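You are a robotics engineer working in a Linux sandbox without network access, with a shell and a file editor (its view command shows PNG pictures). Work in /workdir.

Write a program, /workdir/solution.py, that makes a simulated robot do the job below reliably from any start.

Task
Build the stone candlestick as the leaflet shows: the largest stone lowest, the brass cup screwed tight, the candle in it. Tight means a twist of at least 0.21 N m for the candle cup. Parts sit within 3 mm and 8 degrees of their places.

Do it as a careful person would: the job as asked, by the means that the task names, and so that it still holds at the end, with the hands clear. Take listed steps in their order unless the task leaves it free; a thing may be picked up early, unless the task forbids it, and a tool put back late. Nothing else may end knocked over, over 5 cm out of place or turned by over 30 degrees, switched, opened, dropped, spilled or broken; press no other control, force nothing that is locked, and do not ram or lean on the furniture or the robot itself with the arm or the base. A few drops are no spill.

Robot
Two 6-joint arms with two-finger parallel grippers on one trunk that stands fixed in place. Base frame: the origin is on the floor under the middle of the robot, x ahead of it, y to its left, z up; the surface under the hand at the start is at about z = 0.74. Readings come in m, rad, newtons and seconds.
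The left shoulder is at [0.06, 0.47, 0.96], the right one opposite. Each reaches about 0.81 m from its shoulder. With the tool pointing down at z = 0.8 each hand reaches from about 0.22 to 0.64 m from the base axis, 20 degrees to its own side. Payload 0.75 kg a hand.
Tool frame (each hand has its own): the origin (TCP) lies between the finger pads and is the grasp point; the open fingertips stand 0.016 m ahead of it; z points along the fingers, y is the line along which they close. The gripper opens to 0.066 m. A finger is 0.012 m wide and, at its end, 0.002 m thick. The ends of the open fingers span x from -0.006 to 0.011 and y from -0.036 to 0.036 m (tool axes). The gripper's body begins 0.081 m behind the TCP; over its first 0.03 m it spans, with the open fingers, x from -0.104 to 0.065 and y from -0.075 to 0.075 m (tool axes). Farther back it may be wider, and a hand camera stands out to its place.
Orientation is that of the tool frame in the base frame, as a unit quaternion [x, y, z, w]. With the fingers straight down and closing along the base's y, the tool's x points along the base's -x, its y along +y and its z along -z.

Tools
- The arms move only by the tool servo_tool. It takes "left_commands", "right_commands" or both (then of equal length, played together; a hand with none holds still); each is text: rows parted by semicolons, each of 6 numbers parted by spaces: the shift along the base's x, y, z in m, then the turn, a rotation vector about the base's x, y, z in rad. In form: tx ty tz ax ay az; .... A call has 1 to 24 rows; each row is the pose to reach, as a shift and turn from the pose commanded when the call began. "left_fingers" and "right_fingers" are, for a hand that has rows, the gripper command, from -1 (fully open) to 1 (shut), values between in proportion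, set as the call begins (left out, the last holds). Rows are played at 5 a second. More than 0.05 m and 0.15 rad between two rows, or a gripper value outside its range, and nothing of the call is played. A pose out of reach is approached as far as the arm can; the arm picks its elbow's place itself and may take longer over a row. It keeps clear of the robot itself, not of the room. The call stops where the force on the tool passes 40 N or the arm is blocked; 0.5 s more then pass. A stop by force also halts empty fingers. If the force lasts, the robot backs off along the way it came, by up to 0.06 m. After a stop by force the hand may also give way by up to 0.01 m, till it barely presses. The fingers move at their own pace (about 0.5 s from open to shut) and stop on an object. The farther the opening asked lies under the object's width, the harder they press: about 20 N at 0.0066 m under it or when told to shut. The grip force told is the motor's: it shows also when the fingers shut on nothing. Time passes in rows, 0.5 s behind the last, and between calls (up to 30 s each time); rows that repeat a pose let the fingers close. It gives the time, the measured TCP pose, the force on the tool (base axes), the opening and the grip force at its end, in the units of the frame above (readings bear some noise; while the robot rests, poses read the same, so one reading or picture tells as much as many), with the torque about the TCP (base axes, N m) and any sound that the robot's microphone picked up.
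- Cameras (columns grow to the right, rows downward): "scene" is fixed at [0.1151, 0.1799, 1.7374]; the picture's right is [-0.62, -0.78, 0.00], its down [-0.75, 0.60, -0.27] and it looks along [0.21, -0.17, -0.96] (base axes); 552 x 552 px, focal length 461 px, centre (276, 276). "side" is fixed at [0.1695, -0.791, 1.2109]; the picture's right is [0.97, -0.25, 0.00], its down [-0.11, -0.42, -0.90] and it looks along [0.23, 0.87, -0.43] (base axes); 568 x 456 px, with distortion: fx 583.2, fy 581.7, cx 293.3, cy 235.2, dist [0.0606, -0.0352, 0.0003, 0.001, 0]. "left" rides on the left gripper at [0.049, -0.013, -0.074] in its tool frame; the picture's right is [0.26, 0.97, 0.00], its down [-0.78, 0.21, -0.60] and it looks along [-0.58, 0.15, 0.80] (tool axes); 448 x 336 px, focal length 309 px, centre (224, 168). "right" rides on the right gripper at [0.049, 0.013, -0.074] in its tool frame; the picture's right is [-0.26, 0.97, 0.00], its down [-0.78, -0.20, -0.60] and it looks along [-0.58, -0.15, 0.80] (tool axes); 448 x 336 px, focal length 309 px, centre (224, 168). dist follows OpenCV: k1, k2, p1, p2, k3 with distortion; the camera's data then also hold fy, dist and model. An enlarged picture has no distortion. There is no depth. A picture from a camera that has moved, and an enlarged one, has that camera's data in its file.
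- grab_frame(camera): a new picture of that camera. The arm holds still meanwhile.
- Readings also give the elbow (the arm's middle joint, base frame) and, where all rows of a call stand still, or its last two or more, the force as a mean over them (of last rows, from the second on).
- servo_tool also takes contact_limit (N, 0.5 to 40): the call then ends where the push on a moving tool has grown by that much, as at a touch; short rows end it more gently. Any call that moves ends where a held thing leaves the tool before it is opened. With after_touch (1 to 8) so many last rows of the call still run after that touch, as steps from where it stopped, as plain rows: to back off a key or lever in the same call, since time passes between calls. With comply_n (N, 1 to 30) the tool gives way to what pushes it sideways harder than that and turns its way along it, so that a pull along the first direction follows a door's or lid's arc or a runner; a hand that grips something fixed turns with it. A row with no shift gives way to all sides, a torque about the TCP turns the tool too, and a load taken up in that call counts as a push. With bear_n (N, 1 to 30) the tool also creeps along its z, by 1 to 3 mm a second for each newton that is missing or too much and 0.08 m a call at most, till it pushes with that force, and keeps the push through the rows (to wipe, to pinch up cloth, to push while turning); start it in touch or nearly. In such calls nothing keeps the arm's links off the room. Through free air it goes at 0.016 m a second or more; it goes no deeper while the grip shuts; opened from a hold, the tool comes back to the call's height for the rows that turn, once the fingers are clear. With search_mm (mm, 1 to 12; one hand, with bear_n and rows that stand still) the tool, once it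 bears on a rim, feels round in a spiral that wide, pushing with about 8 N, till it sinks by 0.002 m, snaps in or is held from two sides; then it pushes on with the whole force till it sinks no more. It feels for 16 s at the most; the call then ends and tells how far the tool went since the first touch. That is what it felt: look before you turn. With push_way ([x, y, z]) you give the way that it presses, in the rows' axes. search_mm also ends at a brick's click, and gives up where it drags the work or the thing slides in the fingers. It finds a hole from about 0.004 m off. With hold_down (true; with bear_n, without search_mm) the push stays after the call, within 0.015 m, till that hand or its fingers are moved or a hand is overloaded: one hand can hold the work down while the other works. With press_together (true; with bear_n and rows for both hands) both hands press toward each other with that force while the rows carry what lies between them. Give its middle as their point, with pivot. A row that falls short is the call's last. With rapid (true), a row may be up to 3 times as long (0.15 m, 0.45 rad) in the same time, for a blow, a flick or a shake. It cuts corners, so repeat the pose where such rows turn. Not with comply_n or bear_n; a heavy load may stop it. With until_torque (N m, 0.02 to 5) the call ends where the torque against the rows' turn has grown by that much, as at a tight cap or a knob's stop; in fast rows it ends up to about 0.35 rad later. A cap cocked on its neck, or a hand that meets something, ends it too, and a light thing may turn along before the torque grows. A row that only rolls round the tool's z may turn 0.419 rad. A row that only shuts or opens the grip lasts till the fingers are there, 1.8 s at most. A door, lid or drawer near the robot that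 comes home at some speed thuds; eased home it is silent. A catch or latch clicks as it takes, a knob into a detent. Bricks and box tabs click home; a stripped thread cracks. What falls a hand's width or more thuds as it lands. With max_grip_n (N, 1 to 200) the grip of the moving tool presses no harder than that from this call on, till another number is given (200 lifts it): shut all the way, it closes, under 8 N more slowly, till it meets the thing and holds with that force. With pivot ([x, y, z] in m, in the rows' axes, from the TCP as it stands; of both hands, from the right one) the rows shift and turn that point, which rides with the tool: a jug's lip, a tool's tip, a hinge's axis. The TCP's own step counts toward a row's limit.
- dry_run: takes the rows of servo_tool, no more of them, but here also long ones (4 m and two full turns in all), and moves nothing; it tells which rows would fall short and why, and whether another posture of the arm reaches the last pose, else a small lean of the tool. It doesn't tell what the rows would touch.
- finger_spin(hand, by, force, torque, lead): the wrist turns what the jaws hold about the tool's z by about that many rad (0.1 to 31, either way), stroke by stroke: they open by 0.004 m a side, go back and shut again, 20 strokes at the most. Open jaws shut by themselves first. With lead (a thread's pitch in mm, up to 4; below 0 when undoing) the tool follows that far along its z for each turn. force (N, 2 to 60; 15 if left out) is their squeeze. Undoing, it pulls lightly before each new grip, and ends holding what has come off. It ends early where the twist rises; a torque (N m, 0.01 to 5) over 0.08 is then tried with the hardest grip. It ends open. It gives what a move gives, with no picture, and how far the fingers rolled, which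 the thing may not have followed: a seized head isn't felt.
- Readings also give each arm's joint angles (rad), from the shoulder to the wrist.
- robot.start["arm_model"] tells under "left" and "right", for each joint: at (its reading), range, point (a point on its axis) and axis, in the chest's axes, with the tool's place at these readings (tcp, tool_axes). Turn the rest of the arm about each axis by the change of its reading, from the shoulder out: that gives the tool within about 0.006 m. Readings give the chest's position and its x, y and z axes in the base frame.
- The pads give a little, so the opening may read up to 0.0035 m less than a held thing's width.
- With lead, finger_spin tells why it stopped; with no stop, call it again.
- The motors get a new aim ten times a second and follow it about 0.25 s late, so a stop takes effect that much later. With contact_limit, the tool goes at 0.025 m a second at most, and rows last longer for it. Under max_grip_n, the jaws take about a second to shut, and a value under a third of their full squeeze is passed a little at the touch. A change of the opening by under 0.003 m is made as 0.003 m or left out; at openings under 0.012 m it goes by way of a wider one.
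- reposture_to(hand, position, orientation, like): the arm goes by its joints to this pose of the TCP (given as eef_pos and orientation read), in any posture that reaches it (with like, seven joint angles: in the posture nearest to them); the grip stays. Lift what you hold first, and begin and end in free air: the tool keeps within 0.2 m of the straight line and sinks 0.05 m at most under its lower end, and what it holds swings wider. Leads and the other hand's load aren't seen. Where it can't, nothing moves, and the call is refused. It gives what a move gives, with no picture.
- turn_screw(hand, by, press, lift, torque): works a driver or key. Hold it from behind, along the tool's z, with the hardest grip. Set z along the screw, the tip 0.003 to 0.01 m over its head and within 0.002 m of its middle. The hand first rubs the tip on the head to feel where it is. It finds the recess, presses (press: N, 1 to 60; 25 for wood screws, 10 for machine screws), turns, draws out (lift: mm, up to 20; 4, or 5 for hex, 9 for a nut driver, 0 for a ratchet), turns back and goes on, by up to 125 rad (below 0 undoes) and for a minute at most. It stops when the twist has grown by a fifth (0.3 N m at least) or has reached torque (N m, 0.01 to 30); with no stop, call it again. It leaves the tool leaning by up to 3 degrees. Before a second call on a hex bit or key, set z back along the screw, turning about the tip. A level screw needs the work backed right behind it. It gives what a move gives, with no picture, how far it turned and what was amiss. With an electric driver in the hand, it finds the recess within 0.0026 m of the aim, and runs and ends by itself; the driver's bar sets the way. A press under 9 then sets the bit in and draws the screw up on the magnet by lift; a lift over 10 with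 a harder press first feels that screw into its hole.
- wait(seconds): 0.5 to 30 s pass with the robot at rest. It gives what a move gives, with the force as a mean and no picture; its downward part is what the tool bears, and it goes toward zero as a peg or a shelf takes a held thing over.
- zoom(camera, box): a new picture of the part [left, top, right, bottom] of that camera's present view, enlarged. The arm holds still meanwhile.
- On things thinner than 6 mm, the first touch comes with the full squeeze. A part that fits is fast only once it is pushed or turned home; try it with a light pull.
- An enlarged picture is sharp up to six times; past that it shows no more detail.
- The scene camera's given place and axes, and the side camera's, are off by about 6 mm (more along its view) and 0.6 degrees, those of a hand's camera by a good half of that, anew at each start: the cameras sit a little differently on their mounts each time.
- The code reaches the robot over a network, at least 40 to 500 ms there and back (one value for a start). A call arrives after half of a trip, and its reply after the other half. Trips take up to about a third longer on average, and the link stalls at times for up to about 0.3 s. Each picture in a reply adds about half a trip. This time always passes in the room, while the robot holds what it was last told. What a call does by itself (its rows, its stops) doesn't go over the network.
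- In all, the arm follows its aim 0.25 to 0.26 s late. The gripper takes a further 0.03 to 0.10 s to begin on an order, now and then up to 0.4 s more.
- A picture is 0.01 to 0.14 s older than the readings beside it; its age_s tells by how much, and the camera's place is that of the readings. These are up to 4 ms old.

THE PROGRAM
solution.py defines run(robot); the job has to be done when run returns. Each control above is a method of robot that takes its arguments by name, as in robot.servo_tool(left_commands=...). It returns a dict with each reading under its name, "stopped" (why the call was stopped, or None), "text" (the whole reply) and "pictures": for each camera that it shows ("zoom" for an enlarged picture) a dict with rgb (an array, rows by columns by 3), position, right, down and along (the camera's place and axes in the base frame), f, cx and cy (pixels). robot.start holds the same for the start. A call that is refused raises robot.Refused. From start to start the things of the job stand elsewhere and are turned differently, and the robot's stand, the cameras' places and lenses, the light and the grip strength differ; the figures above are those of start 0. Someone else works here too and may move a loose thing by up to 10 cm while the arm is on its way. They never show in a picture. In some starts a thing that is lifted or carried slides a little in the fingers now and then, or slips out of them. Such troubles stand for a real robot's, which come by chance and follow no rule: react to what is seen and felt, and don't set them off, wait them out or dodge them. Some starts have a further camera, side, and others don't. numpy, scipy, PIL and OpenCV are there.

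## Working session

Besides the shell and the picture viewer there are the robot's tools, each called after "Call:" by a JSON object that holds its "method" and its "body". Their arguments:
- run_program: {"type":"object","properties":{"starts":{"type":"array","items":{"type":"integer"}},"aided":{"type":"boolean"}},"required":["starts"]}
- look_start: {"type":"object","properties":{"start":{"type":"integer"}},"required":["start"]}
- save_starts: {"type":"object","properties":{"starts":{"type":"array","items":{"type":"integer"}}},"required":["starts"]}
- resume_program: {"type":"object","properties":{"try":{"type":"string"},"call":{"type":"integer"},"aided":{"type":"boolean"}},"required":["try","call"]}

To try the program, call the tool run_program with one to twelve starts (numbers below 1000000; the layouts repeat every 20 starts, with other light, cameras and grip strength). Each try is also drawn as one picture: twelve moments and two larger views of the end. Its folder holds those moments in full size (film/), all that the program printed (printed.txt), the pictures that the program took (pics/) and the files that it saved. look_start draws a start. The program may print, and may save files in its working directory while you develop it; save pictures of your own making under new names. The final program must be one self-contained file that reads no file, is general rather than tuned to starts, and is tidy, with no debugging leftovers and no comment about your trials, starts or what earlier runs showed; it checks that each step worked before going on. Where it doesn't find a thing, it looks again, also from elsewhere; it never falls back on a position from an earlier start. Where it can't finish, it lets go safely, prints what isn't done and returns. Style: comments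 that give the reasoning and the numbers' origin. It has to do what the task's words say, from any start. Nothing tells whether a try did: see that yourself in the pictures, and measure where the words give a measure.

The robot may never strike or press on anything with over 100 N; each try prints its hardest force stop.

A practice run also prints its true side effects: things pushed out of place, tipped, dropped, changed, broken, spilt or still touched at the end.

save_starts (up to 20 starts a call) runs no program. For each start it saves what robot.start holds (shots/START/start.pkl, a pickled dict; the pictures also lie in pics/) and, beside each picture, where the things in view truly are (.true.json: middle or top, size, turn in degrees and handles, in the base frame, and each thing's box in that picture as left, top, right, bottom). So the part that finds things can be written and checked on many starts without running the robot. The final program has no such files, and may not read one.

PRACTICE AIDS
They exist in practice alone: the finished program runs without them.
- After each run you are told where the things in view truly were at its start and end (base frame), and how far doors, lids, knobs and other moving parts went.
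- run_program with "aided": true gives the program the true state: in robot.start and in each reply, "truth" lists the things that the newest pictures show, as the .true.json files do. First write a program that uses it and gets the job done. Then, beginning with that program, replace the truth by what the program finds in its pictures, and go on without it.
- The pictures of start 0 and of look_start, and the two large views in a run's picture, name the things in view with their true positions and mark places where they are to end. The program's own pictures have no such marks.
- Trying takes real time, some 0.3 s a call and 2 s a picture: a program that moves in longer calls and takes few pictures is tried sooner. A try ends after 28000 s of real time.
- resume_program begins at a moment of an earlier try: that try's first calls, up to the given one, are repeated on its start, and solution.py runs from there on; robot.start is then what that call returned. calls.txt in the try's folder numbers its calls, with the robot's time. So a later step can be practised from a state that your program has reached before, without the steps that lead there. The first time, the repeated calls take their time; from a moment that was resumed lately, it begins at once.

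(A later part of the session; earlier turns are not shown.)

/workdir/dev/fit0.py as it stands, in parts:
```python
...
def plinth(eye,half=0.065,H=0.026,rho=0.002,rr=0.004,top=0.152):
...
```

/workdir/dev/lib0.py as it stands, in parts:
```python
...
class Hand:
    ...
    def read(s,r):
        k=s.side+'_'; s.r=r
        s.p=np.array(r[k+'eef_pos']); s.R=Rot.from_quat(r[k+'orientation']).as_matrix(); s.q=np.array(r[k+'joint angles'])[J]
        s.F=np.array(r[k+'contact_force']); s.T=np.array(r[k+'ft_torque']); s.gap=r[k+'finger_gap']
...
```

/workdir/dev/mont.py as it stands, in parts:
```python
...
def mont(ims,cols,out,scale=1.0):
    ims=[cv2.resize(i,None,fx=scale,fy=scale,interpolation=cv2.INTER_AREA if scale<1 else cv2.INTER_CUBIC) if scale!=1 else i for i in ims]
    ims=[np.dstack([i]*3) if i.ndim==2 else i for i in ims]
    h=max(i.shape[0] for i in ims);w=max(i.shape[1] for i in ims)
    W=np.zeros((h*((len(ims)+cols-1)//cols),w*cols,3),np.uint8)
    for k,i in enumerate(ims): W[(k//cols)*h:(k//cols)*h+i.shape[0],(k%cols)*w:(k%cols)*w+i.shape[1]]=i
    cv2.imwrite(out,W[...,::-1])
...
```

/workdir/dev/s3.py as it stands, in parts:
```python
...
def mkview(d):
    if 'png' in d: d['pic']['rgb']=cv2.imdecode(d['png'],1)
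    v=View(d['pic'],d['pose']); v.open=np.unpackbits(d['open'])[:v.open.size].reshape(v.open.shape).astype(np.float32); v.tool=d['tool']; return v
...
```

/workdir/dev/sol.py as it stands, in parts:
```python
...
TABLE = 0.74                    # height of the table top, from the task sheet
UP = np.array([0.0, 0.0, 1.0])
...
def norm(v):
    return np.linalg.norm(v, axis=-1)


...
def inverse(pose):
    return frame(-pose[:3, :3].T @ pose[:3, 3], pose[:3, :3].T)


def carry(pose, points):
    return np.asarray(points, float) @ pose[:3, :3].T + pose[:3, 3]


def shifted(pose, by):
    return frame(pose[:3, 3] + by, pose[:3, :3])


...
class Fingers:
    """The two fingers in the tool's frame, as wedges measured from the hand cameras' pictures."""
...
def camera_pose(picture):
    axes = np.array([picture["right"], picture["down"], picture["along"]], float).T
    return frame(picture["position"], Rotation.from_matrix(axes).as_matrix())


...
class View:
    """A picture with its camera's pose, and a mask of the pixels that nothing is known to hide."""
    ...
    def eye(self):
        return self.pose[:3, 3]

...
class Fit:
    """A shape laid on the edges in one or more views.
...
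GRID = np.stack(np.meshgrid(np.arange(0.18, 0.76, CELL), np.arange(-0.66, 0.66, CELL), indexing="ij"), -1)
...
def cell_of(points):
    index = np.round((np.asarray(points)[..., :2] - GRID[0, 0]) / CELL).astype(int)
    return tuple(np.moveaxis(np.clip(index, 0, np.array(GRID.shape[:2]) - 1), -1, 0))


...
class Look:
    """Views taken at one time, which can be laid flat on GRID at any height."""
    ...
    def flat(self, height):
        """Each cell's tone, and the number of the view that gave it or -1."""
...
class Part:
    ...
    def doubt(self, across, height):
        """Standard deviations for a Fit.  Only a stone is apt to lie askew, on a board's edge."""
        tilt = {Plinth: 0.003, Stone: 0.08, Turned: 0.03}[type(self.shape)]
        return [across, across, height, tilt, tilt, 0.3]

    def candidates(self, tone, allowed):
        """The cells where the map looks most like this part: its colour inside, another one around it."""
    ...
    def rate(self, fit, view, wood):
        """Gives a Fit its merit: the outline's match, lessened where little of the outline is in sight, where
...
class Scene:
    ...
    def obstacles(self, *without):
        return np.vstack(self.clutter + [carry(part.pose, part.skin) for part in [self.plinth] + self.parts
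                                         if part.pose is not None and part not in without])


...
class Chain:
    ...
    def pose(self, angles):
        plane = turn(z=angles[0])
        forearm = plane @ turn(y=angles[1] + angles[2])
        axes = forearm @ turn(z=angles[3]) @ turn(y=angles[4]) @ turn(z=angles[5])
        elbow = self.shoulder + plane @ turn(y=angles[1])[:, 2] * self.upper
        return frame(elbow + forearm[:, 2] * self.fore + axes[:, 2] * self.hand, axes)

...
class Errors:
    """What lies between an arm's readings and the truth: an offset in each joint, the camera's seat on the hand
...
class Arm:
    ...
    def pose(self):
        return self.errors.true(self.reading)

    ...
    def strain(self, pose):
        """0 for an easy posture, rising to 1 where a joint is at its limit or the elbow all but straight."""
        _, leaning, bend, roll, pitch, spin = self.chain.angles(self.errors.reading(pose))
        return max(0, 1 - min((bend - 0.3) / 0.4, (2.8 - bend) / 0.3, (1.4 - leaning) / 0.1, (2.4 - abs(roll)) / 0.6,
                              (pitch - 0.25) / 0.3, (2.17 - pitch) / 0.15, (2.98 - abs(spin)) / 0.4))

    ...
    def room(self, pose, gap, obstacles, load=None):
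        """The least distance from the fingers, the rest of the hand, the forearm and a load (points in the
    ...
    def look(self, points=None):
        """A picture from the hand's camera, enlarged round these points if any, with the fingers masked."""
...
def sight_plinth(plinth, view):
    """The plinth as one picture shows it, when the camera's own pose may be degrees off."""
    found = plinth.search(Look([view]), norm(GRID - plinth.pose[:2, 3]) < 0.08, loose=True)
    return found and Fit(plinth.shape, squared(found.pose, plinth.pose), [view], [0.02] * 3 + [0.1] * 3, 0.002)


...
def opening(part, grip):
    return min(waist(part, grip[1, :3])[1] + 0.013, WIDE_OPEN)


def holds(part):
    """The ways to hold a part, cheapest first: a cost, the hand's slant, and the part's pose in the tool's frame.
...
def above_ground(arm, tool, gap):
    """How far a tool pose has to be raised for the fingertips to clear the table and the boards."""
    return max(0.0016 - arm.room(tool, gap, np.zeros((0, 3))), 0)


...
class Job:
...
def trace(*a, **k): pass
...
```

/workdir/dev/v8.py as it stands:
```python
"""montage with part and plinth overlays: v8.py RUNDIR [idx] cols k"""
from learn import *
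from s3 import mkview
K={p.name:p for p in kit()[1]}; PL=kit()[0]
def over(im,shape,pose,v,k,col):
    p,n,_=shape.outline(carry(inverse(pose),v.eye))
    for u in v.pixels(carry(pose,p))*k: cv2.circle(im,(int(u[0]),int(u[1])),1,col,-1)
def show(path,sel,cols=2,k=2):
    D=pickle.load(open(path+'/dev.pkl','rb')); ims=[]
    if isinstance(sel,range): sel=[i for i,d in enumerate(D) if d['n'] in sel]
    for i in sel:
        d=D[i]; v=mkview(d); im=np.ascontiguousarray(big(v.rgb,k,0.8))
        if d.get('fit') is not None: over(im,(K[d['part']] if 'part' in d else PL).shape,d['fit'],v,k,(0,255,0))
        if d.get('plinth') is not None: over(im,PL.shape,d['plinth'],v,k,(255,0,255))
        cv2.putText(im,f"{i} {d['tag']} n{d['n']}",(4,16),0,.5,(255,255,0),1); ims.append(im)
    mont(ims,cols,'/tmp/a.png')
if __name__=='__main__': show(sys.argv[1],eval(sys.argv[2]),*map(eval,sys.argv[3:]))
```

View /tmp/a.png

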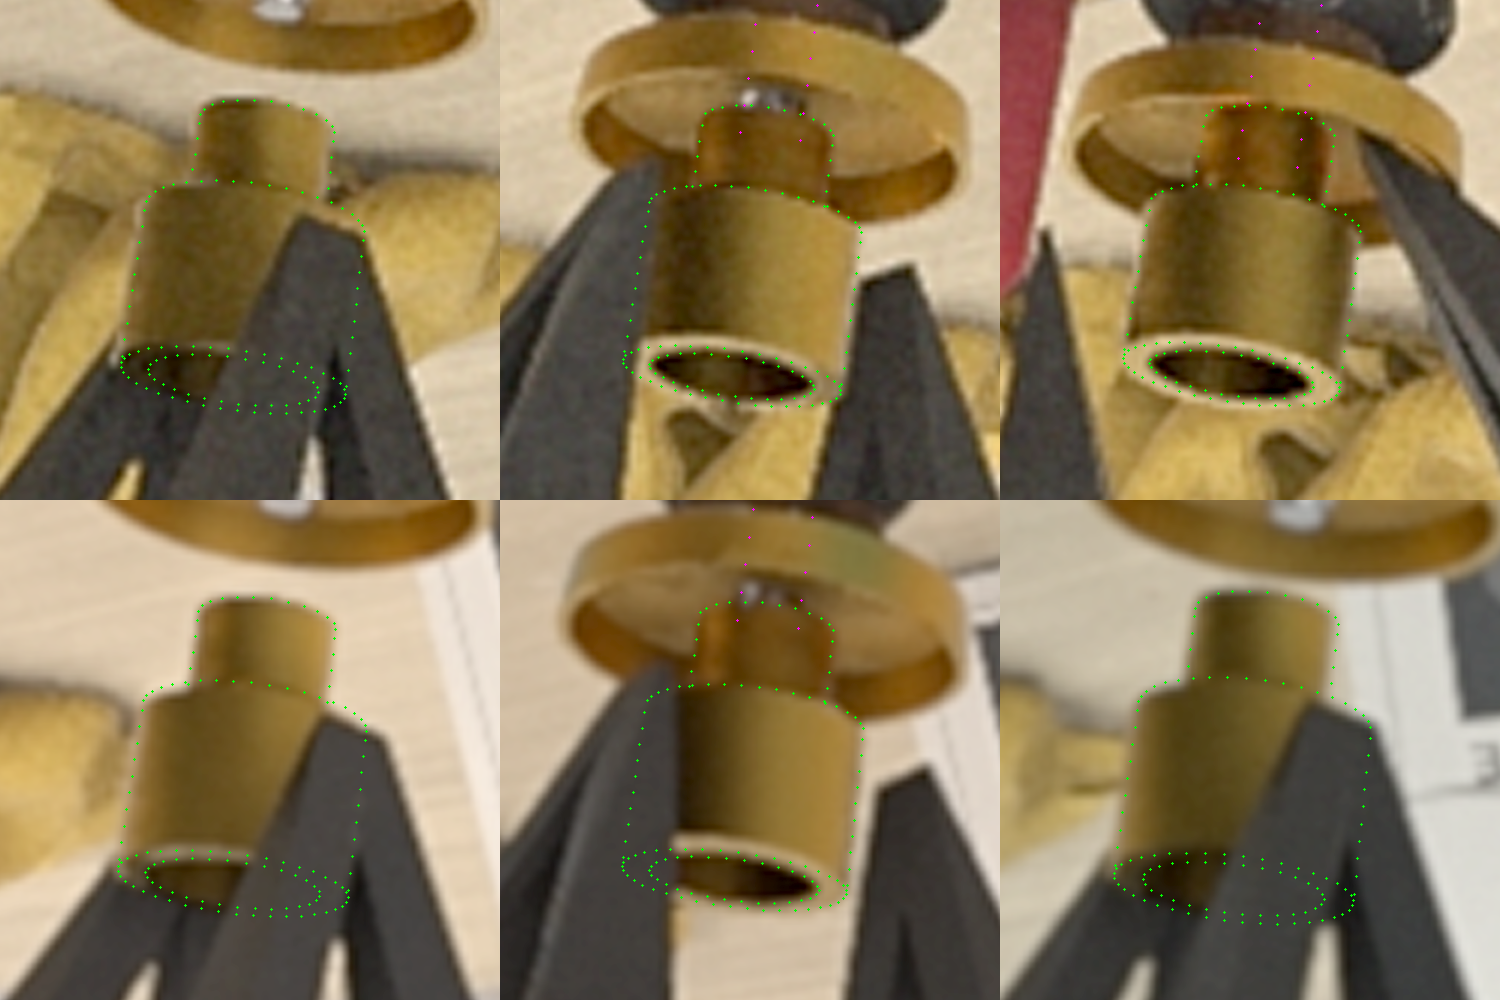

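```bash
cd /workdir && python3 - <<'E'
import re,glob,numpy as np
np.set_printoptions(precision=2,suppress=True)
for s in (0,1,2,3,4,5,6,7,8,9,10,12):
    runs=[];cur=[];last=-9
    for l in open(f'runs/019_start{s}/trace.txt'):
        m=re.match(r'(\d+)\s+land \[(.*)\]',l)
        if m:
            n=int(m[1]); v=np.array(m[2].split(),float)
            if n!=last+1: cur=[]; runs.append(cur)
            cur.append(v); last=n
    a=[np.array([r[k] for r in runs if len(r)>k]) for k in range(4)]
    p=np.array([(r[k],r[k+1]) for r in runs for k in range(1,len(r)-1)])
    print(s,[len(x) for x in a],[np.sqrt((x**2).mean(0)).round(1).tolist() for x in a if len(x)],'ac',((p[:,0]*p[:,1]).sum(0)/(p[:,0]**2).sum(0)).round(1))
E
for s in 0 1 3; do echo == $s; grep -B9 -m2 TROUBLE runs/019_start$s/trace.txt | grep -v land | cut -c1-130; done
```

```text
0 [8, 7, 4, 3] [[1.9, 1.8, 7.8], [2.1, 1.2, 3.3], [1.7, 1.2, 1.3], [0.6, 1.0, 2.7]] ac [-0.2 -0.5 -0.4]
1 [33, 28, 17, 14] [[2.0, 1.7, 8.9], [1.2, 1.2, 4.0], [0.9, 1.0, 3.3], [1.1, 1.3, 3.5]] ac [-0.3 -0.6  0.3]
2 [39, 28, 17, 13] [[2.2, 1.7, 6.4], [1.1, 0.9, 3.5], [1.1, 0.8, 3.1], [0.6, 0.6, 2.0]] ac [-0.3 -0.3  0.4]
3 [9, 6, 2, 1] [[3.9, 2.6, 10.4], [0.7, 0.7, 5.1], [0.5, 0.6, 3.9], [0.1, 0.3, 1.8]] ac [0.6 0.2 0.7]
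4 [24, 16, 5, 4] [[2.0, 1.7, 5.0], [0.5, 0.5, 3.9], [0.4, 0.8, 3.4], [0.5, 0.7, 3.1]] ac [-0.5 -0.7  0.1]
5 [61, 52, 28, 25] [[1.8, 1.8, 10.7], [1.0, 1.1, 8.1], [1.0, 1.1, 2.0], [0.9, 1.1, 2.0]] ac [-0.2 -0.5 -0.1]
6 [36, 30, 17, 13] [[2.2, 1.9, 5.3], [1.2, 0.8, 4.1], [1.2, 1.0, 3.7], [0.7, 0.8, 1.6]] ac [-0.5 -0.5  0.1]
7 [27, 21, 15, 12] [[1.6, 1.5, 7.8], [1.7, 1.0, 3.9], [1.7, 1.1, 2.0], [1.4, 0.9, 1.9]] ac [-0.5 -0.4  0. ]
8 [26, 17, 7, 5] [[2.1, 1.7, 6.1], [1.0, 0.8, 4.3], [1.3, 0.8, 2.4], [0.8, 0.5, 2.8]] ac [-0.6 -0.5  0.3]
9 [31, 24, 9, 7] [[1.7, 1.7, 7.5], [1.1, 0.9, 3.5], [0.9, 1.0, 3.7], [0.7, 0.6, 2.9]] ac [-0.1 -0.3  0.7]
10 [66, 52, 23, 13] [[1.8, 1.5, 7.5], [0.8, 0.7, 5.4], [0.7, 1.0, 1.9], [0.9, 1.0, 2.6]] ac [-0.4 -0.5  0.1]
12 [64, 51, 23, 19] [[1.6, 1.0, 7.9], [1.0, 0.7, 6.2], [0.7, 0.8, 2.7], [0.9, 0.7, 1.8]] ac [-0.1 -0.   0.4]
== 0
249   in hand 0.66 [0.1 0.2 0.1] mm [-0.6 -0.1 -0.3] deg gap 51.3
249   lower 9.5 
251   in hand 0.7 [0.2 -0.1 -0.6] mm [0.7 0.2 -0.4] deg gap 51.3
251   lower -0.1 
255   watch 0.9 [-0.3 -0.3 0. ] mm [-0. -0. 0.] deg
255   on rod white stone 0.87 0.87 [0.1 -0.3 0. ] mm [-0.1 0.2 1.7] deg
255       truth [0. 0. 803.] tilt 0
255 == red stone
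263   examine red stone [0.95 0.93] [-1.2 0.2 4.1] mm [0.5 21.7 -2.4] deg at [517.4 100.4 754.6] lean 22.0
263 TROUBLE no hand can take the red stone where it lies
271 TROUBLE the plinth is not to be seen
== 1
147   examine grey stone [0.92 0.84] [-1.8 0.9 -1.2] mm [0.2 -0.4 0.2] deg at [482.6 249.9 758.8] lean 0.0
147  take grey stone left cost 1.41 slant 26.0
150   near [0.92 0.86 0.95] [-0. 0.4 -0. ] mm [-0.1 -0.1 0.1] deg
154   near [0.92 0.86 0.92] [-0. -0.2 -0. ] mm [-0. -0.1 -0.3] deg
154   waist in tool [3.3 -1. 9.1]
158   in hand 0.92 [0.3 0.3 -0.2] mm [-0.6 -0.7 -0. ] deg gap 54.6
163   in hand 0.88 [0.8 0. 2.6] mm [0. -2.6 0.6] deg gap 54.6
163 TROUBLE the grey stone has turned too far in the fingers
--
520   near [0.73 0.85 0.9 ] [0.2 0. -0.2] mm [-0.1 -0. 0. ] deg
526   near [0.74 0.85 0.87] [-0.6 0.6 0.1] mm [-0. -0. -0.] deg
526   waist in tool [2.4 1.5 14.5]
530   in hand 0.88 [0.5 0.1 4.9] mm [-0.2 0.8 0. ] deg gap 51.3
531   [stopped: stopped in row 1 (right hand): the held thing left the tool; the commanded pose is now the measured one]
531 TROUBLE the drip dish slipped out of the fingers
== 3
168   MISSED
169   watch 0.93 [1.2 0.3 0. ] mm [-0. -0.2 -0. ] deg
169       truth [-1. 2. 901.] tilt 0
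174   in hand 0.86 [0.6 0.2 2.8] mm [0.2 -2.6 -0.3] deg gap 54.6
175   watch 0.95 [1. 0.4 0. ] mm [-0. -0.2 0.1] deg
175   sight 0.99 [0.4 0.5 1.3] mm [0.2 0.1 -0.1] deg foot [1.2 -0.2 24.6] lean 3.5
175       truth [1. 2. 928.] tilt 3
175 TROUBLE the grey stone has turned too far in the fingers
186 survey [379.9 -42.2] missing ['grey stone']
186  put down grey stone [500. 416. 752.] cost 1.9 4
189   [stopped: stopped in row 10 (left hand): the held thing left the tool; the commanded pose is now the measured one]
189 TROUBLE the grey stone slipped out of the fingers
```

```bash
cd /workdir && cat > dev/ck.py <<'E'
"""offline: job from a checkpoint"""
import sys,pickle,zlib,glob; sys.path.insert(0,'/workdir/dev')
from sol import *
import sol
np.set_printoptions(precision=2,suppress=True,linewidth=200)
from s3 import mkview
def dev(run): return pickle.load(open(run+'/dev.pkl','rb'))
def job_at(run,n=10**9):
    f=max((int(g.split('ck')[-1][:-2]),g) for g in glob.glob(run+'/ck*.z') if int(g.split('ck')[-1][:-2])<=n)[1]
    d=pickle.loads(zlib.decompress(open(f,'rb').read()))
    class R: start=d['start']; Refused=Exception
    job=Job(R()); sc=job.scene; sc.boards,sc.ground,sc.clutter=d['maps']; job.plinth.shape.built=d['built']
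    for p,(q,b) in zip([job.plinth]+job.parts,d['parts']): p.pose,p.built=q,b
    for a,(v,r,g,at,held,grip) in zip(job.arms,d['arms']):
        a.errors=Errors(a.chain,a.errors.told_mount,v); a.reading,a.gap,a.grip=r,g,grip; a.held=next((p for p in job.parts if p.name==held),None)
        if at is not None: job.gauged[a]=at
    return job
def mm(v): return (np.asarray(v)*1000).round(1)
E
python3 - <<'E'
import sys; sys.path.insert(0,'dev')
from ck import *
j=job_at('runs/019_start0'); p=j.parts[2]; p.pose=[d for d in dev('runs/019_start0') if d['tag']=='exam'][-1]['fit']
print(p.pose, [norm(p.pose[:2,3]-a.chain.shoulder[:2]) for a in j.arms])
ob=j.scene.obstacles(p); out=[]
for (c,sl,g),a in itertools.product(holds(p),j.arms):
    t=p.pose@inverse(g); gap=opening(p,g); s=max(a.strain(shifted(t,UP*h)) for h in (0,.04))
    if s<1: l=above_ground(a,t,gap); out.append((round(l*1000,1),round(c,1),sl,a.side,round(s,2),round(a.room(shifted(t,UP*l),gap,ob)*1000,1)))
for o in sorted(out)[:8]: print(o)
print(len(out))
E
python3 dev/v8.py runs/019_start0 "range(263,264)" 2 2
```

```text
[[ 0.5  -0.78  0.37  0.52]
 [ 0.84  0.54 -0.02  0.1 ]
 [-0.19  0.32  0.93  0.75]
 [ 0.    0.    0.    1.  ]] [np.float64(0.5879078966835872), np.float64(0.7312723981650773)]
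0
```

View /tmp/a.png

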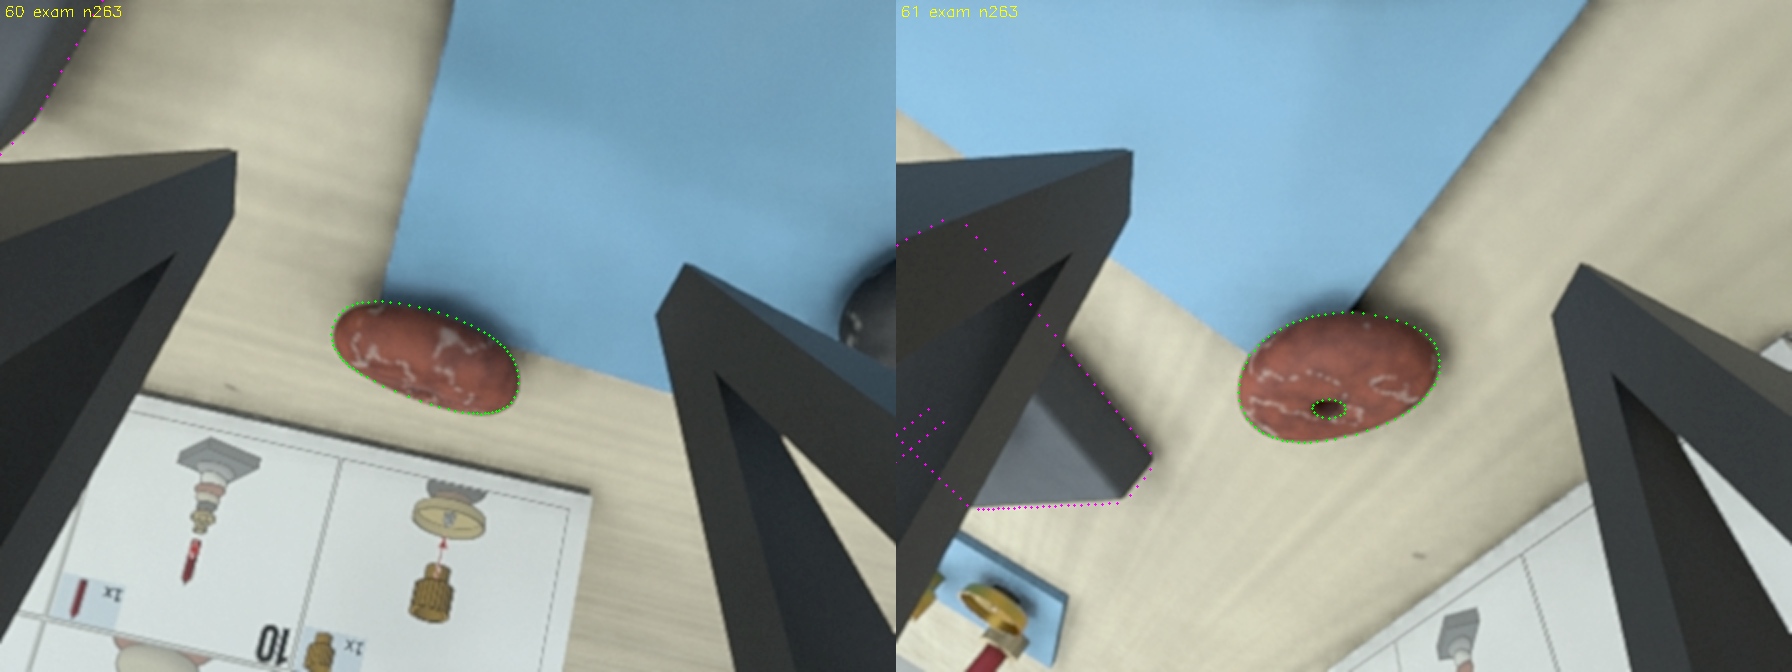

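```bash
cd /workdir && f(){ sed -n "/^$2 /,/^$3 TROUBLE/p" runs/019_start$1/trace.txt | cut -c1-140 | tail -$4; echo; }; f 2 164 185 10; f 2 185 238 22; f 2 238 297 8; f 6 137 171 22; f 7 179 202 9; sed -n '/== cup/,$p' runs/019_start9/trace.txt | head -8 | cut -c1-140
```

```text
164 gauge right [1.47 1.91 3.01 2.22 2.55 1.99] [-0.22 0.27 -0.78 4.31 2.97 2.71]
173   examine grey stone [0.91 0.94] [-5.1 -1.6 0.1] mm [-0.1 -0.2 -1.2] deg at [541.8 225.3 760.1] lean 0.0
173  take grey stone left cost 1.06 slant 26.0
179   near [0.9 0.94 0.92] [-0.2 0.1 -0.1] mm [0.1 -0.1 0.2] deg
180    land [0.6 4. -2.4]
181    land [1.4 -0.5 0.8]
182    land [1.8 -0.7 2.2]
183    land [0.4 -0.3 0.5]
185   near [0.89 0.94 0.37] [-0.1 0.2 -1.4] mm [-0.2 0.1 -0.2] deg
185 TROUBLE the grey stone is not where it was

213    land [-1. -0.9 -2. ]
214    land [1.7 0.4 2.1]
215    land [0.5 -0. 0.5]
217   near [0.93 0.86 0.72] [-0.1 0.8 0.5] mm [-0.7 0.1 -0. ] deg
217   waist in tool [2.8 1. 7. ]
221   in hand 0.92 [-1.2 0.6 1. ] mm [1.1 -1. 4.5] deg gap 54.6
226   in hand 0.87 [-0.1 -0. 0.2] mm [-0.2 -0.1 0.3] deg gap 54.6
227    land [-0.2 -0.7 -0.4]
228   in hand 0.9 [-0. -0.1 -0.1] mm [-0. 0.1 0.3] deg gap 54.6
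229   watch 0.92 [1.4 -1.6 -0. ] mm [0. -0.1 -0.2] deg
229   sight 0.98 [1.5 -1.2 1.1] mm [0.2 0.3 -0. ] deg foot [-0.3 0.3 14.2] lean 0.7
229       truth [-1. 2. 918.] tilt 1
230    land [-0.2 -0.4 -0.4]
232   in hand 0.9 [0. 0. 0.] mm [-0. -0. -0.2] deg gap 54.6
232   started [-0.4 0.1 -6.9] hand 904.0
232   lower 116.1 
235   in hand 0.71 [0.5 -0. -0.4] mm [0.1 -0.3 -0.1] deg gap 54.6
235   lower 10.9 
237   in hand 0.76 [-0.5 -0.1 0.2] mm [-0.2 2.9 0.4] deg gap 54.6
237   lower 10.5 
238   [stopped: stopped in row 13 (left hand): the force on the tool passed its limit at 41 N (the readings are from after the stop); the co
238 TROUBLE the left hand met something on its way

291   started [0.2 0.6 -3.8] hand 907.7
291   lower 119.2 
294   in hand 0.76 [-0.7 -0.1 0.3] mm [-0.6 1. 1.8] deg gap 54.6
294   lower 10.2 
296   in hand 0.73 [1.2 -0.1 -0.5] mm [-0.3 -0. -0.3] deg gap 54.6
296   lower 9.4 
297   [stopped: stopped in row 20 (left hand): the force on the tool passed its limit at 40 N (the readings are from after the stop); the co
297 TROUBLE the left hand met something on its way

137 gauge right [2.12 1.68 1.14 4.79 2.38 2.2 ] [0.99 0.01 0.35 -1.55 -0.71 -2.51]
146   examine grey stone [0.93 0.93] [2.3 1.4 -0.7] mm [-0.2 -0.2 -1. ] deg at [533.6 77.5 751.3] lean 0.0
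146  take grey stone left cost 12.52 slant 14.0
149   near [0.92 0.93 0.91] [-0. -0.1 -0.4] mm [-0. 0.1 -0. ] deg
150    land [0.6 1.9 -0.4]
151    land [-0.6 1.4 -2. ]
152    land [0.7 -2.1 3. ]
153    land [-1. 0.7 -0.5]
155   near [0.65 0.7 0.86] [-0.5 1.3 1.1] mm [0.2 -0.7 4.9] deg
156    land [0.9 2.8 -0.6]
157    land [0.1 0.2 -1.7]
160   near [0.63 0.56 0.88] [0.2 0.3 -0.3] mm [-0.6 0.4 3.7] deg
161    land [1.6 1. -0.1]
162    land [-0.6 1. -0.3]
163    land [1.6 -1.6 1.8]
164    land [-0.7 -0.3 -0.2]
166   near [0.53 0.43 0.9 ] [1.8 -0. -1.2] mm [-0.8 0.2 5.3] deg
167    land [0.6 3.3 -0.2]
168    land [1.6 0.4 1.1]
169    land [-2.9 1.1 -3.9]
170    land [0.2 -0.2 0.1]
171 TROUBLE the fingers do not get round the grey stone

188   examine grey stone [0.91 0.96] [-0.2 2.8 5. ] mm [24.8 -0. 0.1] deg at [501.3 229.9 757. ] lean 25.0
188  take grey stone left cost 2.82 slant 27.0
194   near [0.9 0.95 0.93] [-0.1 0.2 0.1] mm [0.1 -0.1 0.1] deg
195    land [-1.5 1.2 -2.2]
196    land [1. 1.2 -0.2]
197    land [-1.7 -1.3 0.4]
198    land [2.6 0.2 1.4]
202   near [0.91 0.96 0.37] [0.2 -0.5 -0.3] mm [-0.2 0.2 -0.2] deg
202 TROUBLE the grey stone is not where it was

518 == cup
525   examine cup [0.43 0.41] [-6. -7.6 -4.4] mm [-23.9 0.4 1.9] deg at [357.9 -262.1 760.6] lean 24.0
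525 TROUBLE the cup is not where it was
532 TROUBLE the plinth is not to be seen
535 TROUBLE the plinth is not to be seen
538 TROUBLE the plinth is not to be seen
538 Traceback (most recent call last):
  File "solution.py", line 1649, in run
```

```bash
cd /workdir && grep -E "lower|==" runs/019_start{0,1,4,6,7,8,9,10,2}/trace.txt -h | awk '{ if ($2=="==") printf "\n%s:", $3; else printf " %s%s", $3, $4 }' | sort | awk -F: '{a[$1]=a[$1] " |" $2} END{for(k in a) print k, a[k]}'; sed -n '/^297 TROUBLE/,/== white/p' runs/019_start2/trace.txt | grep -v land | cut -c1-120 | tail -22; python3 dev/v8.py runs/019_start2 "range(232,238)" 3 1
```

```text
  |
red  | | 71.0 9.8 -0.2 | 71.1 -0.3 | 71.1 1.9 | 71.3 22.9 2.3 | 71.5 9.9 0.9 | 71.9 -0.6 | 72.2 -0.1 | 73.9 13.2 -0.5
grey  | 114.2 1.3 | 114.3 10.1 -0.9 | 114.9 0.7 | 116.1 1.2 | 116.1 10.9 10.5 119.2 10.2 9.4 119.7 9.1 8.5 | 116.2 -4.0 | 117.3 -0.8 | 117.3 0.1 | 117.3 4.2 3.7
white  | 90.4 0.2 | 90.8 -0.1 | 92.9 -0.3 | 93.7 14.1 -0.3 | 93.9 1.3 | 93.9cramped 31.0cramped 8.7cramped | 94.7 13.7 4.1 | 95.3 4.3 -0.5 | 96.0 9.5 -0.1
drip  | | 0.3 | 2.3 0.3 | 3.0 0.2 | 3.5 1.0 | 4.7 0.0 | 6.3 0.8
tan  | | 47.9 0.1 | 48.0 0.2 | 49.7 7.3 -0.9 | 50.2 0.6 | 50.7 3.0 0.1 | 51.1 -0.3 | 51.1 0.7
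cup  | | | | | |
black  | 31.2 -0.6 | 31.5 -0.2 | 31.8 5.5 0.8 | 32.3 3.8 -0.8 | 32.4 5.4 -0.4 | 33.1 0.5 | 33.4 6.9 -1.1
collar  | 11.7 0.8 | 12.7 2.8 -0.1 | 12.8 -0.4 | 14.6 0.3 | 14.6 0.3 | 16.7 2.8 -0.4 | 17.1 -0.1
325  take grey stone left cost 1.29 slant 26.0
329   near [0.86 0.89 0.94] [-0.1 0.2 -0. ] mm [-0.2 0. 0. ] deg
332   near [0.86 0.89 0.88] [0.1 0.1 0. ] mm [0. -0. -0.2] deg
332   waist in tool [1.9 -0.9 9.3]
336   in hand 0.9 [0.4 0.2 0.1] mm [-0.6 -0.2 0.7] deg gap 54.6
340   in hand 0.88 [0. -0.1 -0.1] mm [-0.1 0. 0.2] deg gap 54.6
342   in hand 0.91 [-0. 0.1 0.2] mm [0.3 -0.1 -0.1] deg gap 54.6
343   watch 0.94 [1.6 -1.6 -0. ] mm [-0. -0.1 -0.1] deg
343   sight 0.98 [1.7 -1.5 0.8] mm [0.2 0.4 -0. ] deg foot [3.7 2.1 15.7] lean 0.3
343       truth [3. 3. 920.] tilt 1
349   in hand 0.89 [0.1 -0. -0.2] mm [0. 0.1 -0.3] deg gap 54.6
349   started [-0.6 1.2 -3.5] hand 909.1
349   lower 119.7 
352   in hand 0.76 [-0.2 0. -0.6] mm [0.6 1. -0.7] deg gap 54.6
352   lower 9.1 
354   in hand 0.69 [0.4 -0.2 0.3] mm [-0.8 -0.1 1.2] deg gap 54.6
354   lower 8.5 
356   in hand 0.72 [-0.4 -0.1 0. ] mm [-0.2 1.7 0.6] deg gap 54.6
360   watch 0.91 [0.4 -1.5 -0. ] mm [0. -0.1 0.3] deg
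360   on rod grey stone 0.75 0.74 [0.5 -0.4 -0.2] mm [0.3 0.7 1.7] deg
360       truth [0. 1. 780.] tilt 0
360 == white stone
```

View /tmp/a.png

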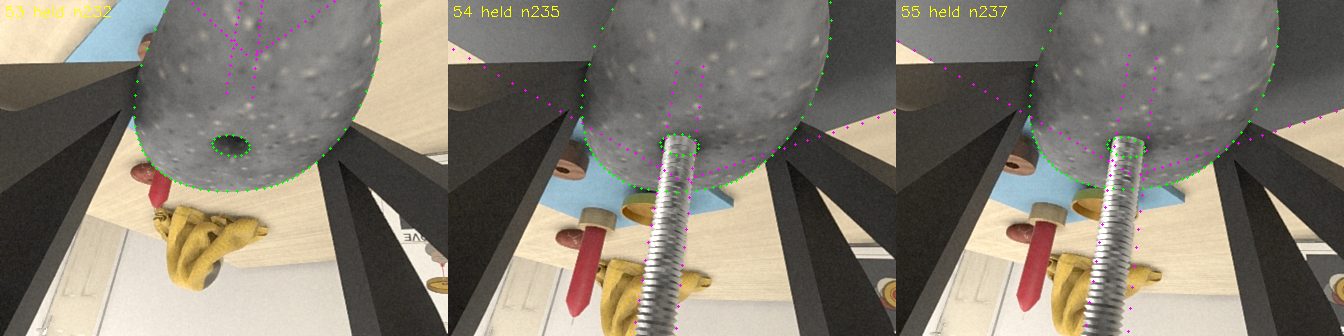

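```bash
cd /workdir && python3 - <<'E'
import sys; sys.path.insert(0,'dev')
from ck import *
from learn import mont
ims=[]
for s in (0,1,7,8,9,10):
    r=f'runs/019_start{s}'; j=job_at(r); T=[mkview(d) for d in dev(r) if d['tag']=='tile'][-3:]; look=Look(T); p=j.plinth
    tone,src=look.flat(TABLE+0.02); al=(GRID[...,0]<.68)&(np.abs(GRID[...,1])<.6)&(src>=0)
    c=list(p.candidates(tone,al)); v=T[1]
    f=p.rate(Fit(p.shape,p.pose,[v],p.doubt(.01,.004),.011),v,look.woods[1])
    print(s,p.pose[:2,3],[GRID[x].round(2).tolist() for x in c],round(f.match,2),round(f.merit,2),look.woods[1], tone[cell_of(carry(p.pose,[.05,.05,0]))], tone[cell_of(carry(p.pose,[-.05,-.05,0]))]); ims.append(v.rgb)
mont(ims,3,'/tmp/a.png')
E
```

```text
0 [ 0.39 -0.04] [[0.35, -0.02], [0.43, -0.06], [0.42, 0.02], [0.36, -0.1]] 0.9 0.9 [5.32 0.1  0.19] [-0.7 -0.1 -0.2] [-0.79 -0.08 -0.2 ]
1 [ 0.39 -0.04] [[0.44, -0.04], [0.34, -0.03]] 0.86 0.85 [5.18 0.1  0.18] [-0.7  -0.1  -0.19] [-0.73 -0.11 -0.19]
7 [0.37 0.01] [[0.41, 0.03], [0.33, 0.05], [0.41, -0.05], [0.27, -0.01]] 0.99 0.99 [5.21 0.14 0.21] [-0.68 -0.09 -0.18] [-0.71 -0.09 -0.19]
8 [ 0.39 -0.04] [[0.42, -0.01], [0.33, 0.01], [0.44, -0.09], [0.18, -0.06]] 0.99 0.99 [5.18 0.11 0.19] [-0.73 -0.12 -0.19] [-0.82 -0.1  -0.19]
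9 [ 0.35 -0.02] [[0.38, 0.01], [0.31, -0.04], [0.45, -0.03], [0.3, 0.04]] 0.89 0.89 [5.16 0.07 0.16] [-0.75 -0.1  -0.2 ] [-0.8  -0.11 -0.19]
10 [ 0.37 -0.05] [[0.34, -0.04], [0.35, -0.13], [0.41, 0.01]] 0.95 0.95 [5.09 0.09 0.17] [-0.21  0.    0.01] [-0.9  -0.1  -0.19]
```

View /tmp/a.png

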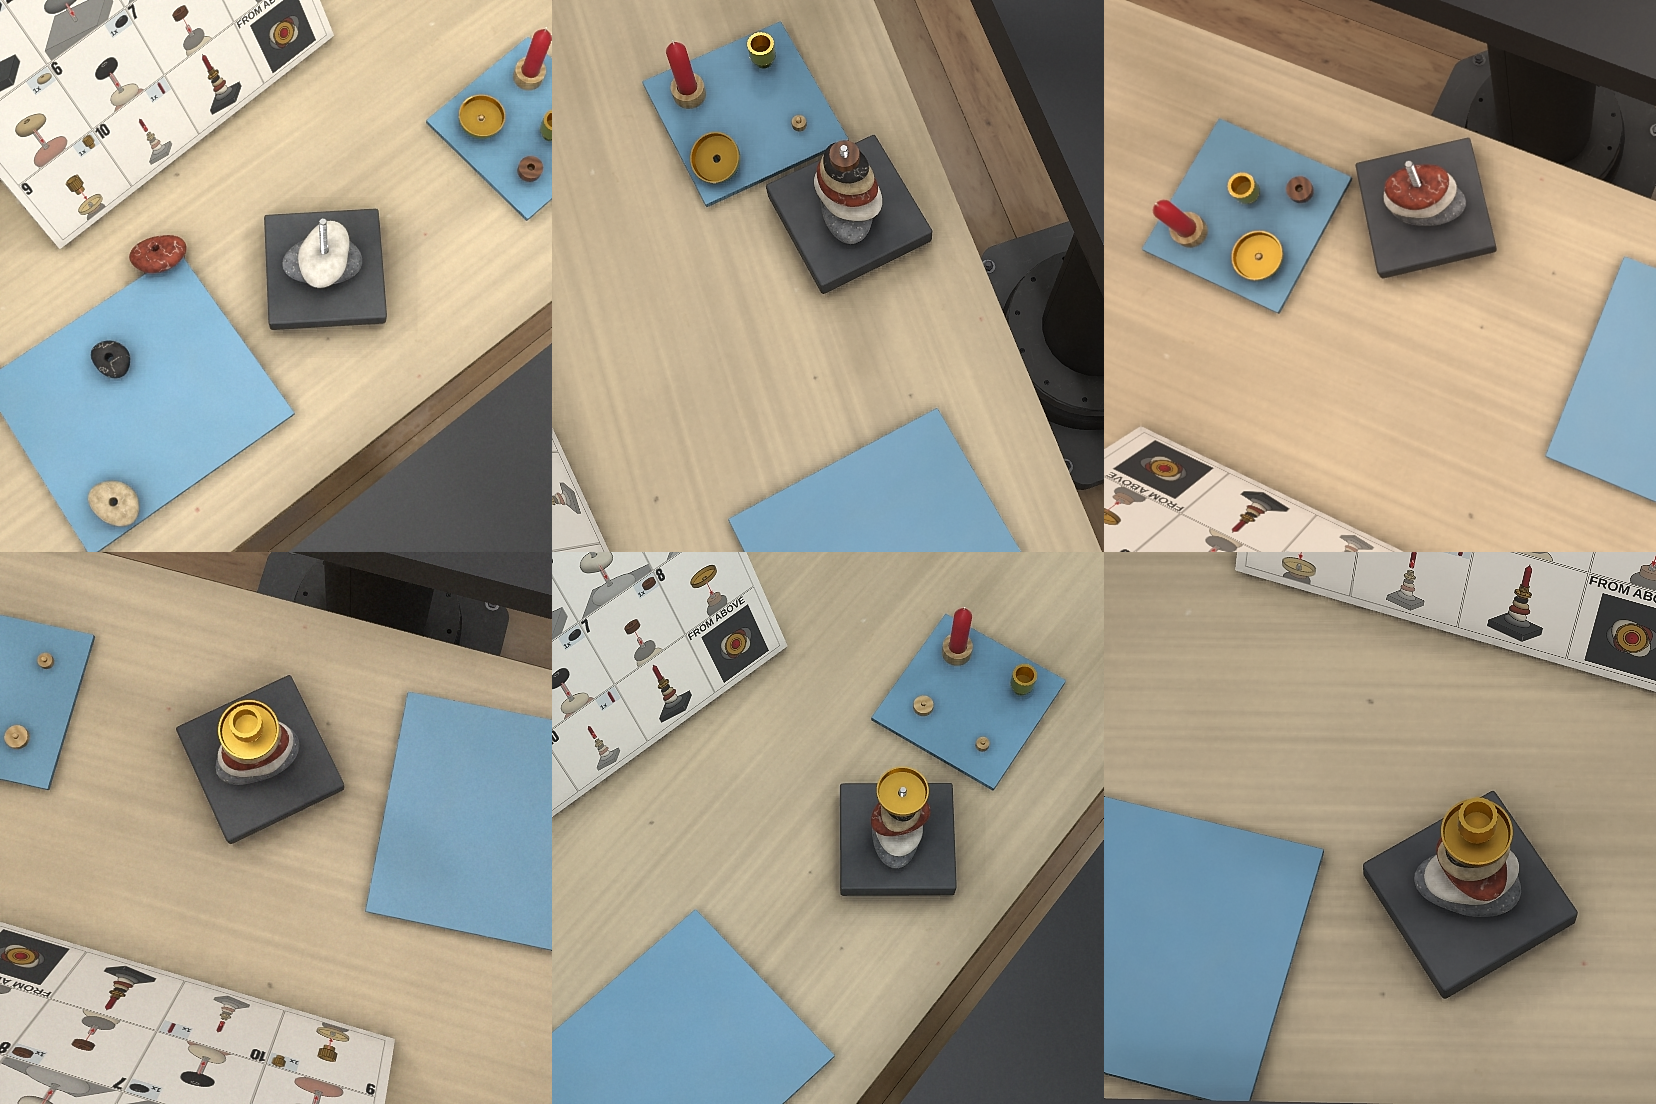

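```bash
cd /workdir && sed -n '/^133 gauge/,$p' runs/019_start3/trace.txt | grep -vE "land|watch|truth|File|\^" | cut -c1-125 | head -36; echo; sed -n '/== tan/,/TROUBLE/p' runs/019_start7/trace.txt | grep -v land| cut -c1-125; echo; for s in 0 1 2 3 4 5 6 7 8 9 10 12; do echo -n "$s: "; grep "in hand" runs/019_start$s/trace.txt | sed 's/[][]/ /g' | awk '$7>1.5{printf "%s:%s ",$1,$7}'; echo; done
```

```text
133 gauge right [1.02 2.31 2.52 2.43 2.35 3.5 ] [0.63 -0.11 -0.31 0.87 -1.14 2.28]
142   examine grey stone [0.88 0.94] [1.9 1.1 -0.3] mm [-0.1 -0. -0.1] deg at [489. 123.8 759.7] lean 0.0
142  take grey stone left cost 1.19 slant 26.0
145   near [0.86 0.94 0.95] [-0.2 0.1 0. ] mm [-0. 0. -0.] deg
150   near [0.87 0.94 0.88] [0.1 0. 0. ] mm [0. -0. -0.2] deg
150   waist in tool [1.6 1.4 9.9]
154   in hand 0.94 [0.3 0.1 -0.5] mm [0.2 -0.1 0.3] deg gap 54.6
159   in hand 0.9 [0.1 -0. -0.2] mm [0.1 0. -0.1] deg gap 54.6
161   in hand 0.86 [-0. 0. 0.2] mm [-0. 0.2 0.1] deg gap 54.6
162   sight 0.98 [0.5 0.3 1.1] mm [-0.1 0.1 0. ] deg foot [3. 1.5 13.7] lean 0.4
168   in hand 0.87 [0.1 -0.1 -0.3] mm [-0. 0.1 -0. ] deg gap 54.6
168   started [-1.1 0.4 -2.2] hand 909.8
168   MISSED
174   in hand 0.86 [0.6 0.2 2.8] mm [0.2 -2.6 -0.3] deg gap 54.6
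175   sight 0.99 [0.4 0.5 1.3] mm [0.2 0.1 -0.1] deg foot [1.2 -0.2 24.6] lean 3.5
175 TROUBLE the grey stone has turned too far in the fingers
186 survey [379.9 -42.2] missing ['grey stone']
186  put down grey stone [500. 416. 752.] cost 1.9 4
189   [stopped: stopped in row 10 (left hand): the held thing left the tool; the commanded pose is now the measured one]
189 TROUBLE the grey stone slipped out of the fingers
196 survey [379.9 -42.2] missing []
204   examine grey stone [0.92 0.95] [1.8 5.1 -0.7] mm [-0.2 -0. 0.4] deg at [446.1 490.7 751.3] lean 0.0
204  take grey stone left cost 2.0 slant 34.0
207   near [0.91 0.94 0.96] [-0.3 -0.1 0.1] mm [-0. -0. -0.] deg
211   near [0.9 0.94 0.89] [0. 0.1 -0. ] mm [-0.1 -0. 0. ] deg
211   waist in tool [2.7 1.1 10.5]
215   in hand 0.89 [1.7 0.1 2.6] mm [0.1 -2.6 0.1] deg gap 54.6
220   in hand 0.93 [2.1 0.1 7.1] mm [0.2 -6.9 0.9] deg gap 54.3
222   in hand 0.88 [0.1 -0.1 -0. ] mm [-0.1 0.1 0.2] deg gap 54.3
223   sight 0.98 [0.2 0.4 1.4] mm [0.1 0.3 0. ] deg foot [1.2 -0. 17.5] lean 1.3
225   [stopped: stopped in row 5 (left hand): the held thing left the tool; the commanded pose is now the measured one]
225 TROUBLE the grey stone slipped out of the fingers
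233 survey [379.9 -42.2] missing ['grey stone']
233 Traceback (most recent call last):
    job = restore(robot) if RESUME else Job(robot); JOB.append(job); main(job); print('done', robot.n, round(time.time() - t0
    def main(job): job.build()

461 == tan stone
468   examine tan stone [0.9 0.92] [-0.4 1.8 -2. ] mm [-0.1 0.4 -2.1] deg at [384.4 347.3 755.5] lean 0.0
468  take tan stone left cost 1.18 slant 9.0
471   near [0.9 0.92 0.97] [0.2 -0.2 -0. ] mm [-0.2 -0.4 0.2] deg
476   near [0.88 0.89 0.94] [-0.6 0.2 0.2] mm [-0.1 -0.3 1.5] deg
482   near [0.88 0.88 0.93] [-0.2 0. 0.1] mm [0. -0.1 0.1] deg
482   waist in tool [4.8 -0.5 10.4]
486   in hand 0.95 [-0.1 -0. -0.6] mm [-1.3 -0.3 -0.6] deg gap 41.4
487   [stopped: stopped in row 6 (left hand): the held thing left the tool; the commanded pose is now the measured one]
487 TROUBLE the tan stone slipped out of the fingers

0: 194:2. 204:6. 
1: 163:2.6 179:4.6 224:6.1 263:2.5 306:2.4 308:5.9 354:2.5 366:1.9 493:3.3 530:4.9 
2: 
3: 57:5.4 174:2.8 215:2.6 220:7.1 
4: 
5: 
6: 
7: 84:5.3 242:2.4 381:2.9 442:2.8 
8: 
9: 
10: 214:3.5 226:2.1 239:1.7 289:3.4 318:6.8 333:2.8 520:3. 683:2.7 
12: 180:1.7 546:2.9 583:2.1 617:2.6 
```

```bash
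cd /workdir && ls runs/019_start5/pics | head -8; ls runs/019_start5/pics | wc -l; cat runs/019_start5/pics/$(ls runs/019_start5/pics | grep json | sed -n 8p); cat > dev/g1.py <<'E'
"""collect gauge sightings of a run -> dev/gauges.pkl"""
from ck import *
import json,os
out=[]
for s in (0,1,2,3,4,5,6,7,8,9,10,12):
    r=f'runs/019_start{s}'; j=job_at(r,9); D=[d for d in dev(r) if d['tag']=='gauge']
    J=[(f,json.load(open(f))) for f in sorted(glob.glob(r+'/pics/*.json')) if 'true' not in f and ('left' in f or 'right' in f)]
    for g in range(0,len(D)-5,6):
        G=D[g:g+6]; S=[]; views=[]
        for d in G:
            v=mkview(d); f,c=min(J,key=lambda e:norm(np.array(e[1]['position'])-v.eye)+norm(np.array(e[1]['along'])-v.pose[:3,2])*.1+(0 if np.array_equal(cv2.imread(e[0][:-4]+'png')[...,::-1],v.rgb) else 1) if norm(np.array(e[1]['position'])-v.eye)<.04 else 9)
            arm=j.left if 'left' in f else j.right; rd=camera_pose(c)@inverse(arm.errors.told_mount); j.plinth.pose=d['fit']
            fit=sight_plinth(j.plinth,v); views.append(View(d['pic'],arm.errors.told_mount))
            if fit and fit.match>.6: S.append((rd,v.pose,fit))
        fg=Fit(Fingers(.0661),np.eye(4),views,[.004]*3+[.008]*3,.008)
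        out.append(dict(s=s,side=arm.side,chain=arm.chain,mount=arm.errors.told_mount,fingers=fg,S=S,plinth=G[0]['fit'],tp=G[0]['tplinth'])); print(s,arm.side,len(S),[round(x[2].match,2) for x in S],round(fg.match,2),flush=True)
pickle.dump(out,open('dev/gauges.pkl','wb'))
E
time python3 dev/g1.py | sed 's/np.float64//g' | tail -14
```

```text
000_left.json
000_left.png
000_right.json
000_right.png
000_scene.json
000_scene.png
000_side.json
000_side.png
360
{"position": [0.246, -0.1215, 1.0196], "right": [-0.6963, 0.6386, -0.3277], "down": [0.3467, 0.699, 0.6255], "along": [0.6284, 0.3219, -0.7081], "f": 308.9, "cx": 224.0, "cy": 168.0, "age_s": 0.03}7 right 6 [(0.97), (0.92), (0.94), (0.91), (0.96), (0.92)] 0.91
8 left 6 [(0.94), (0.93), (0.91), (0.82), (0.93), (0.94)] 0.96
8 left 6 [(0.93), (0.97), (0.95), (0.87), (0.89), (0.96)] 0.97
8 right 6 [(0.95), (0.91), (0.93), (0.96), (0.91), (0.9)] 0.94
9 left 6 [(0.94), (0.91), (0.93), (0.82), (0.92), (0.95)] 0.96
9 right 6 [(0.93), (0.9), (0.95), (0.91), (0.95), (0.93)] 0.97
9 left 6 [(0.94), (0.71), (0.93), (0.93), (0.94), (0.93)] 0.94
9 right 6 [(0.95), (0.89), (0.93), (0.93), (0.92), (0.94)] 0.96
10 left 6 [(0.94), (0.94), (0.85), (0.93), (0.93), (0.81)] 0.95
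10 left 6 [(0.97), (0.95), (0.75), (0.84), (0.94), (0.8)] 0.96
10 right 6 [(0.91), (0.87), (0.92), (0.93), (0.97), (0.93)] 0.95
12 left 6 [(0.89), (0.93), (0.86), (0.96), (0.83), (0.89)] 0.96
12 left 6 [(0.94), (0.92), (0.94), (0.87), (0.9), (0.94)] 0.96
12 right 6 [(0.87), (0.86), (0.69), (0.73), (0.94), (0.94)] 0.93
real	0m47.036s
user	0m46.849s
sys	0m0.737s
```

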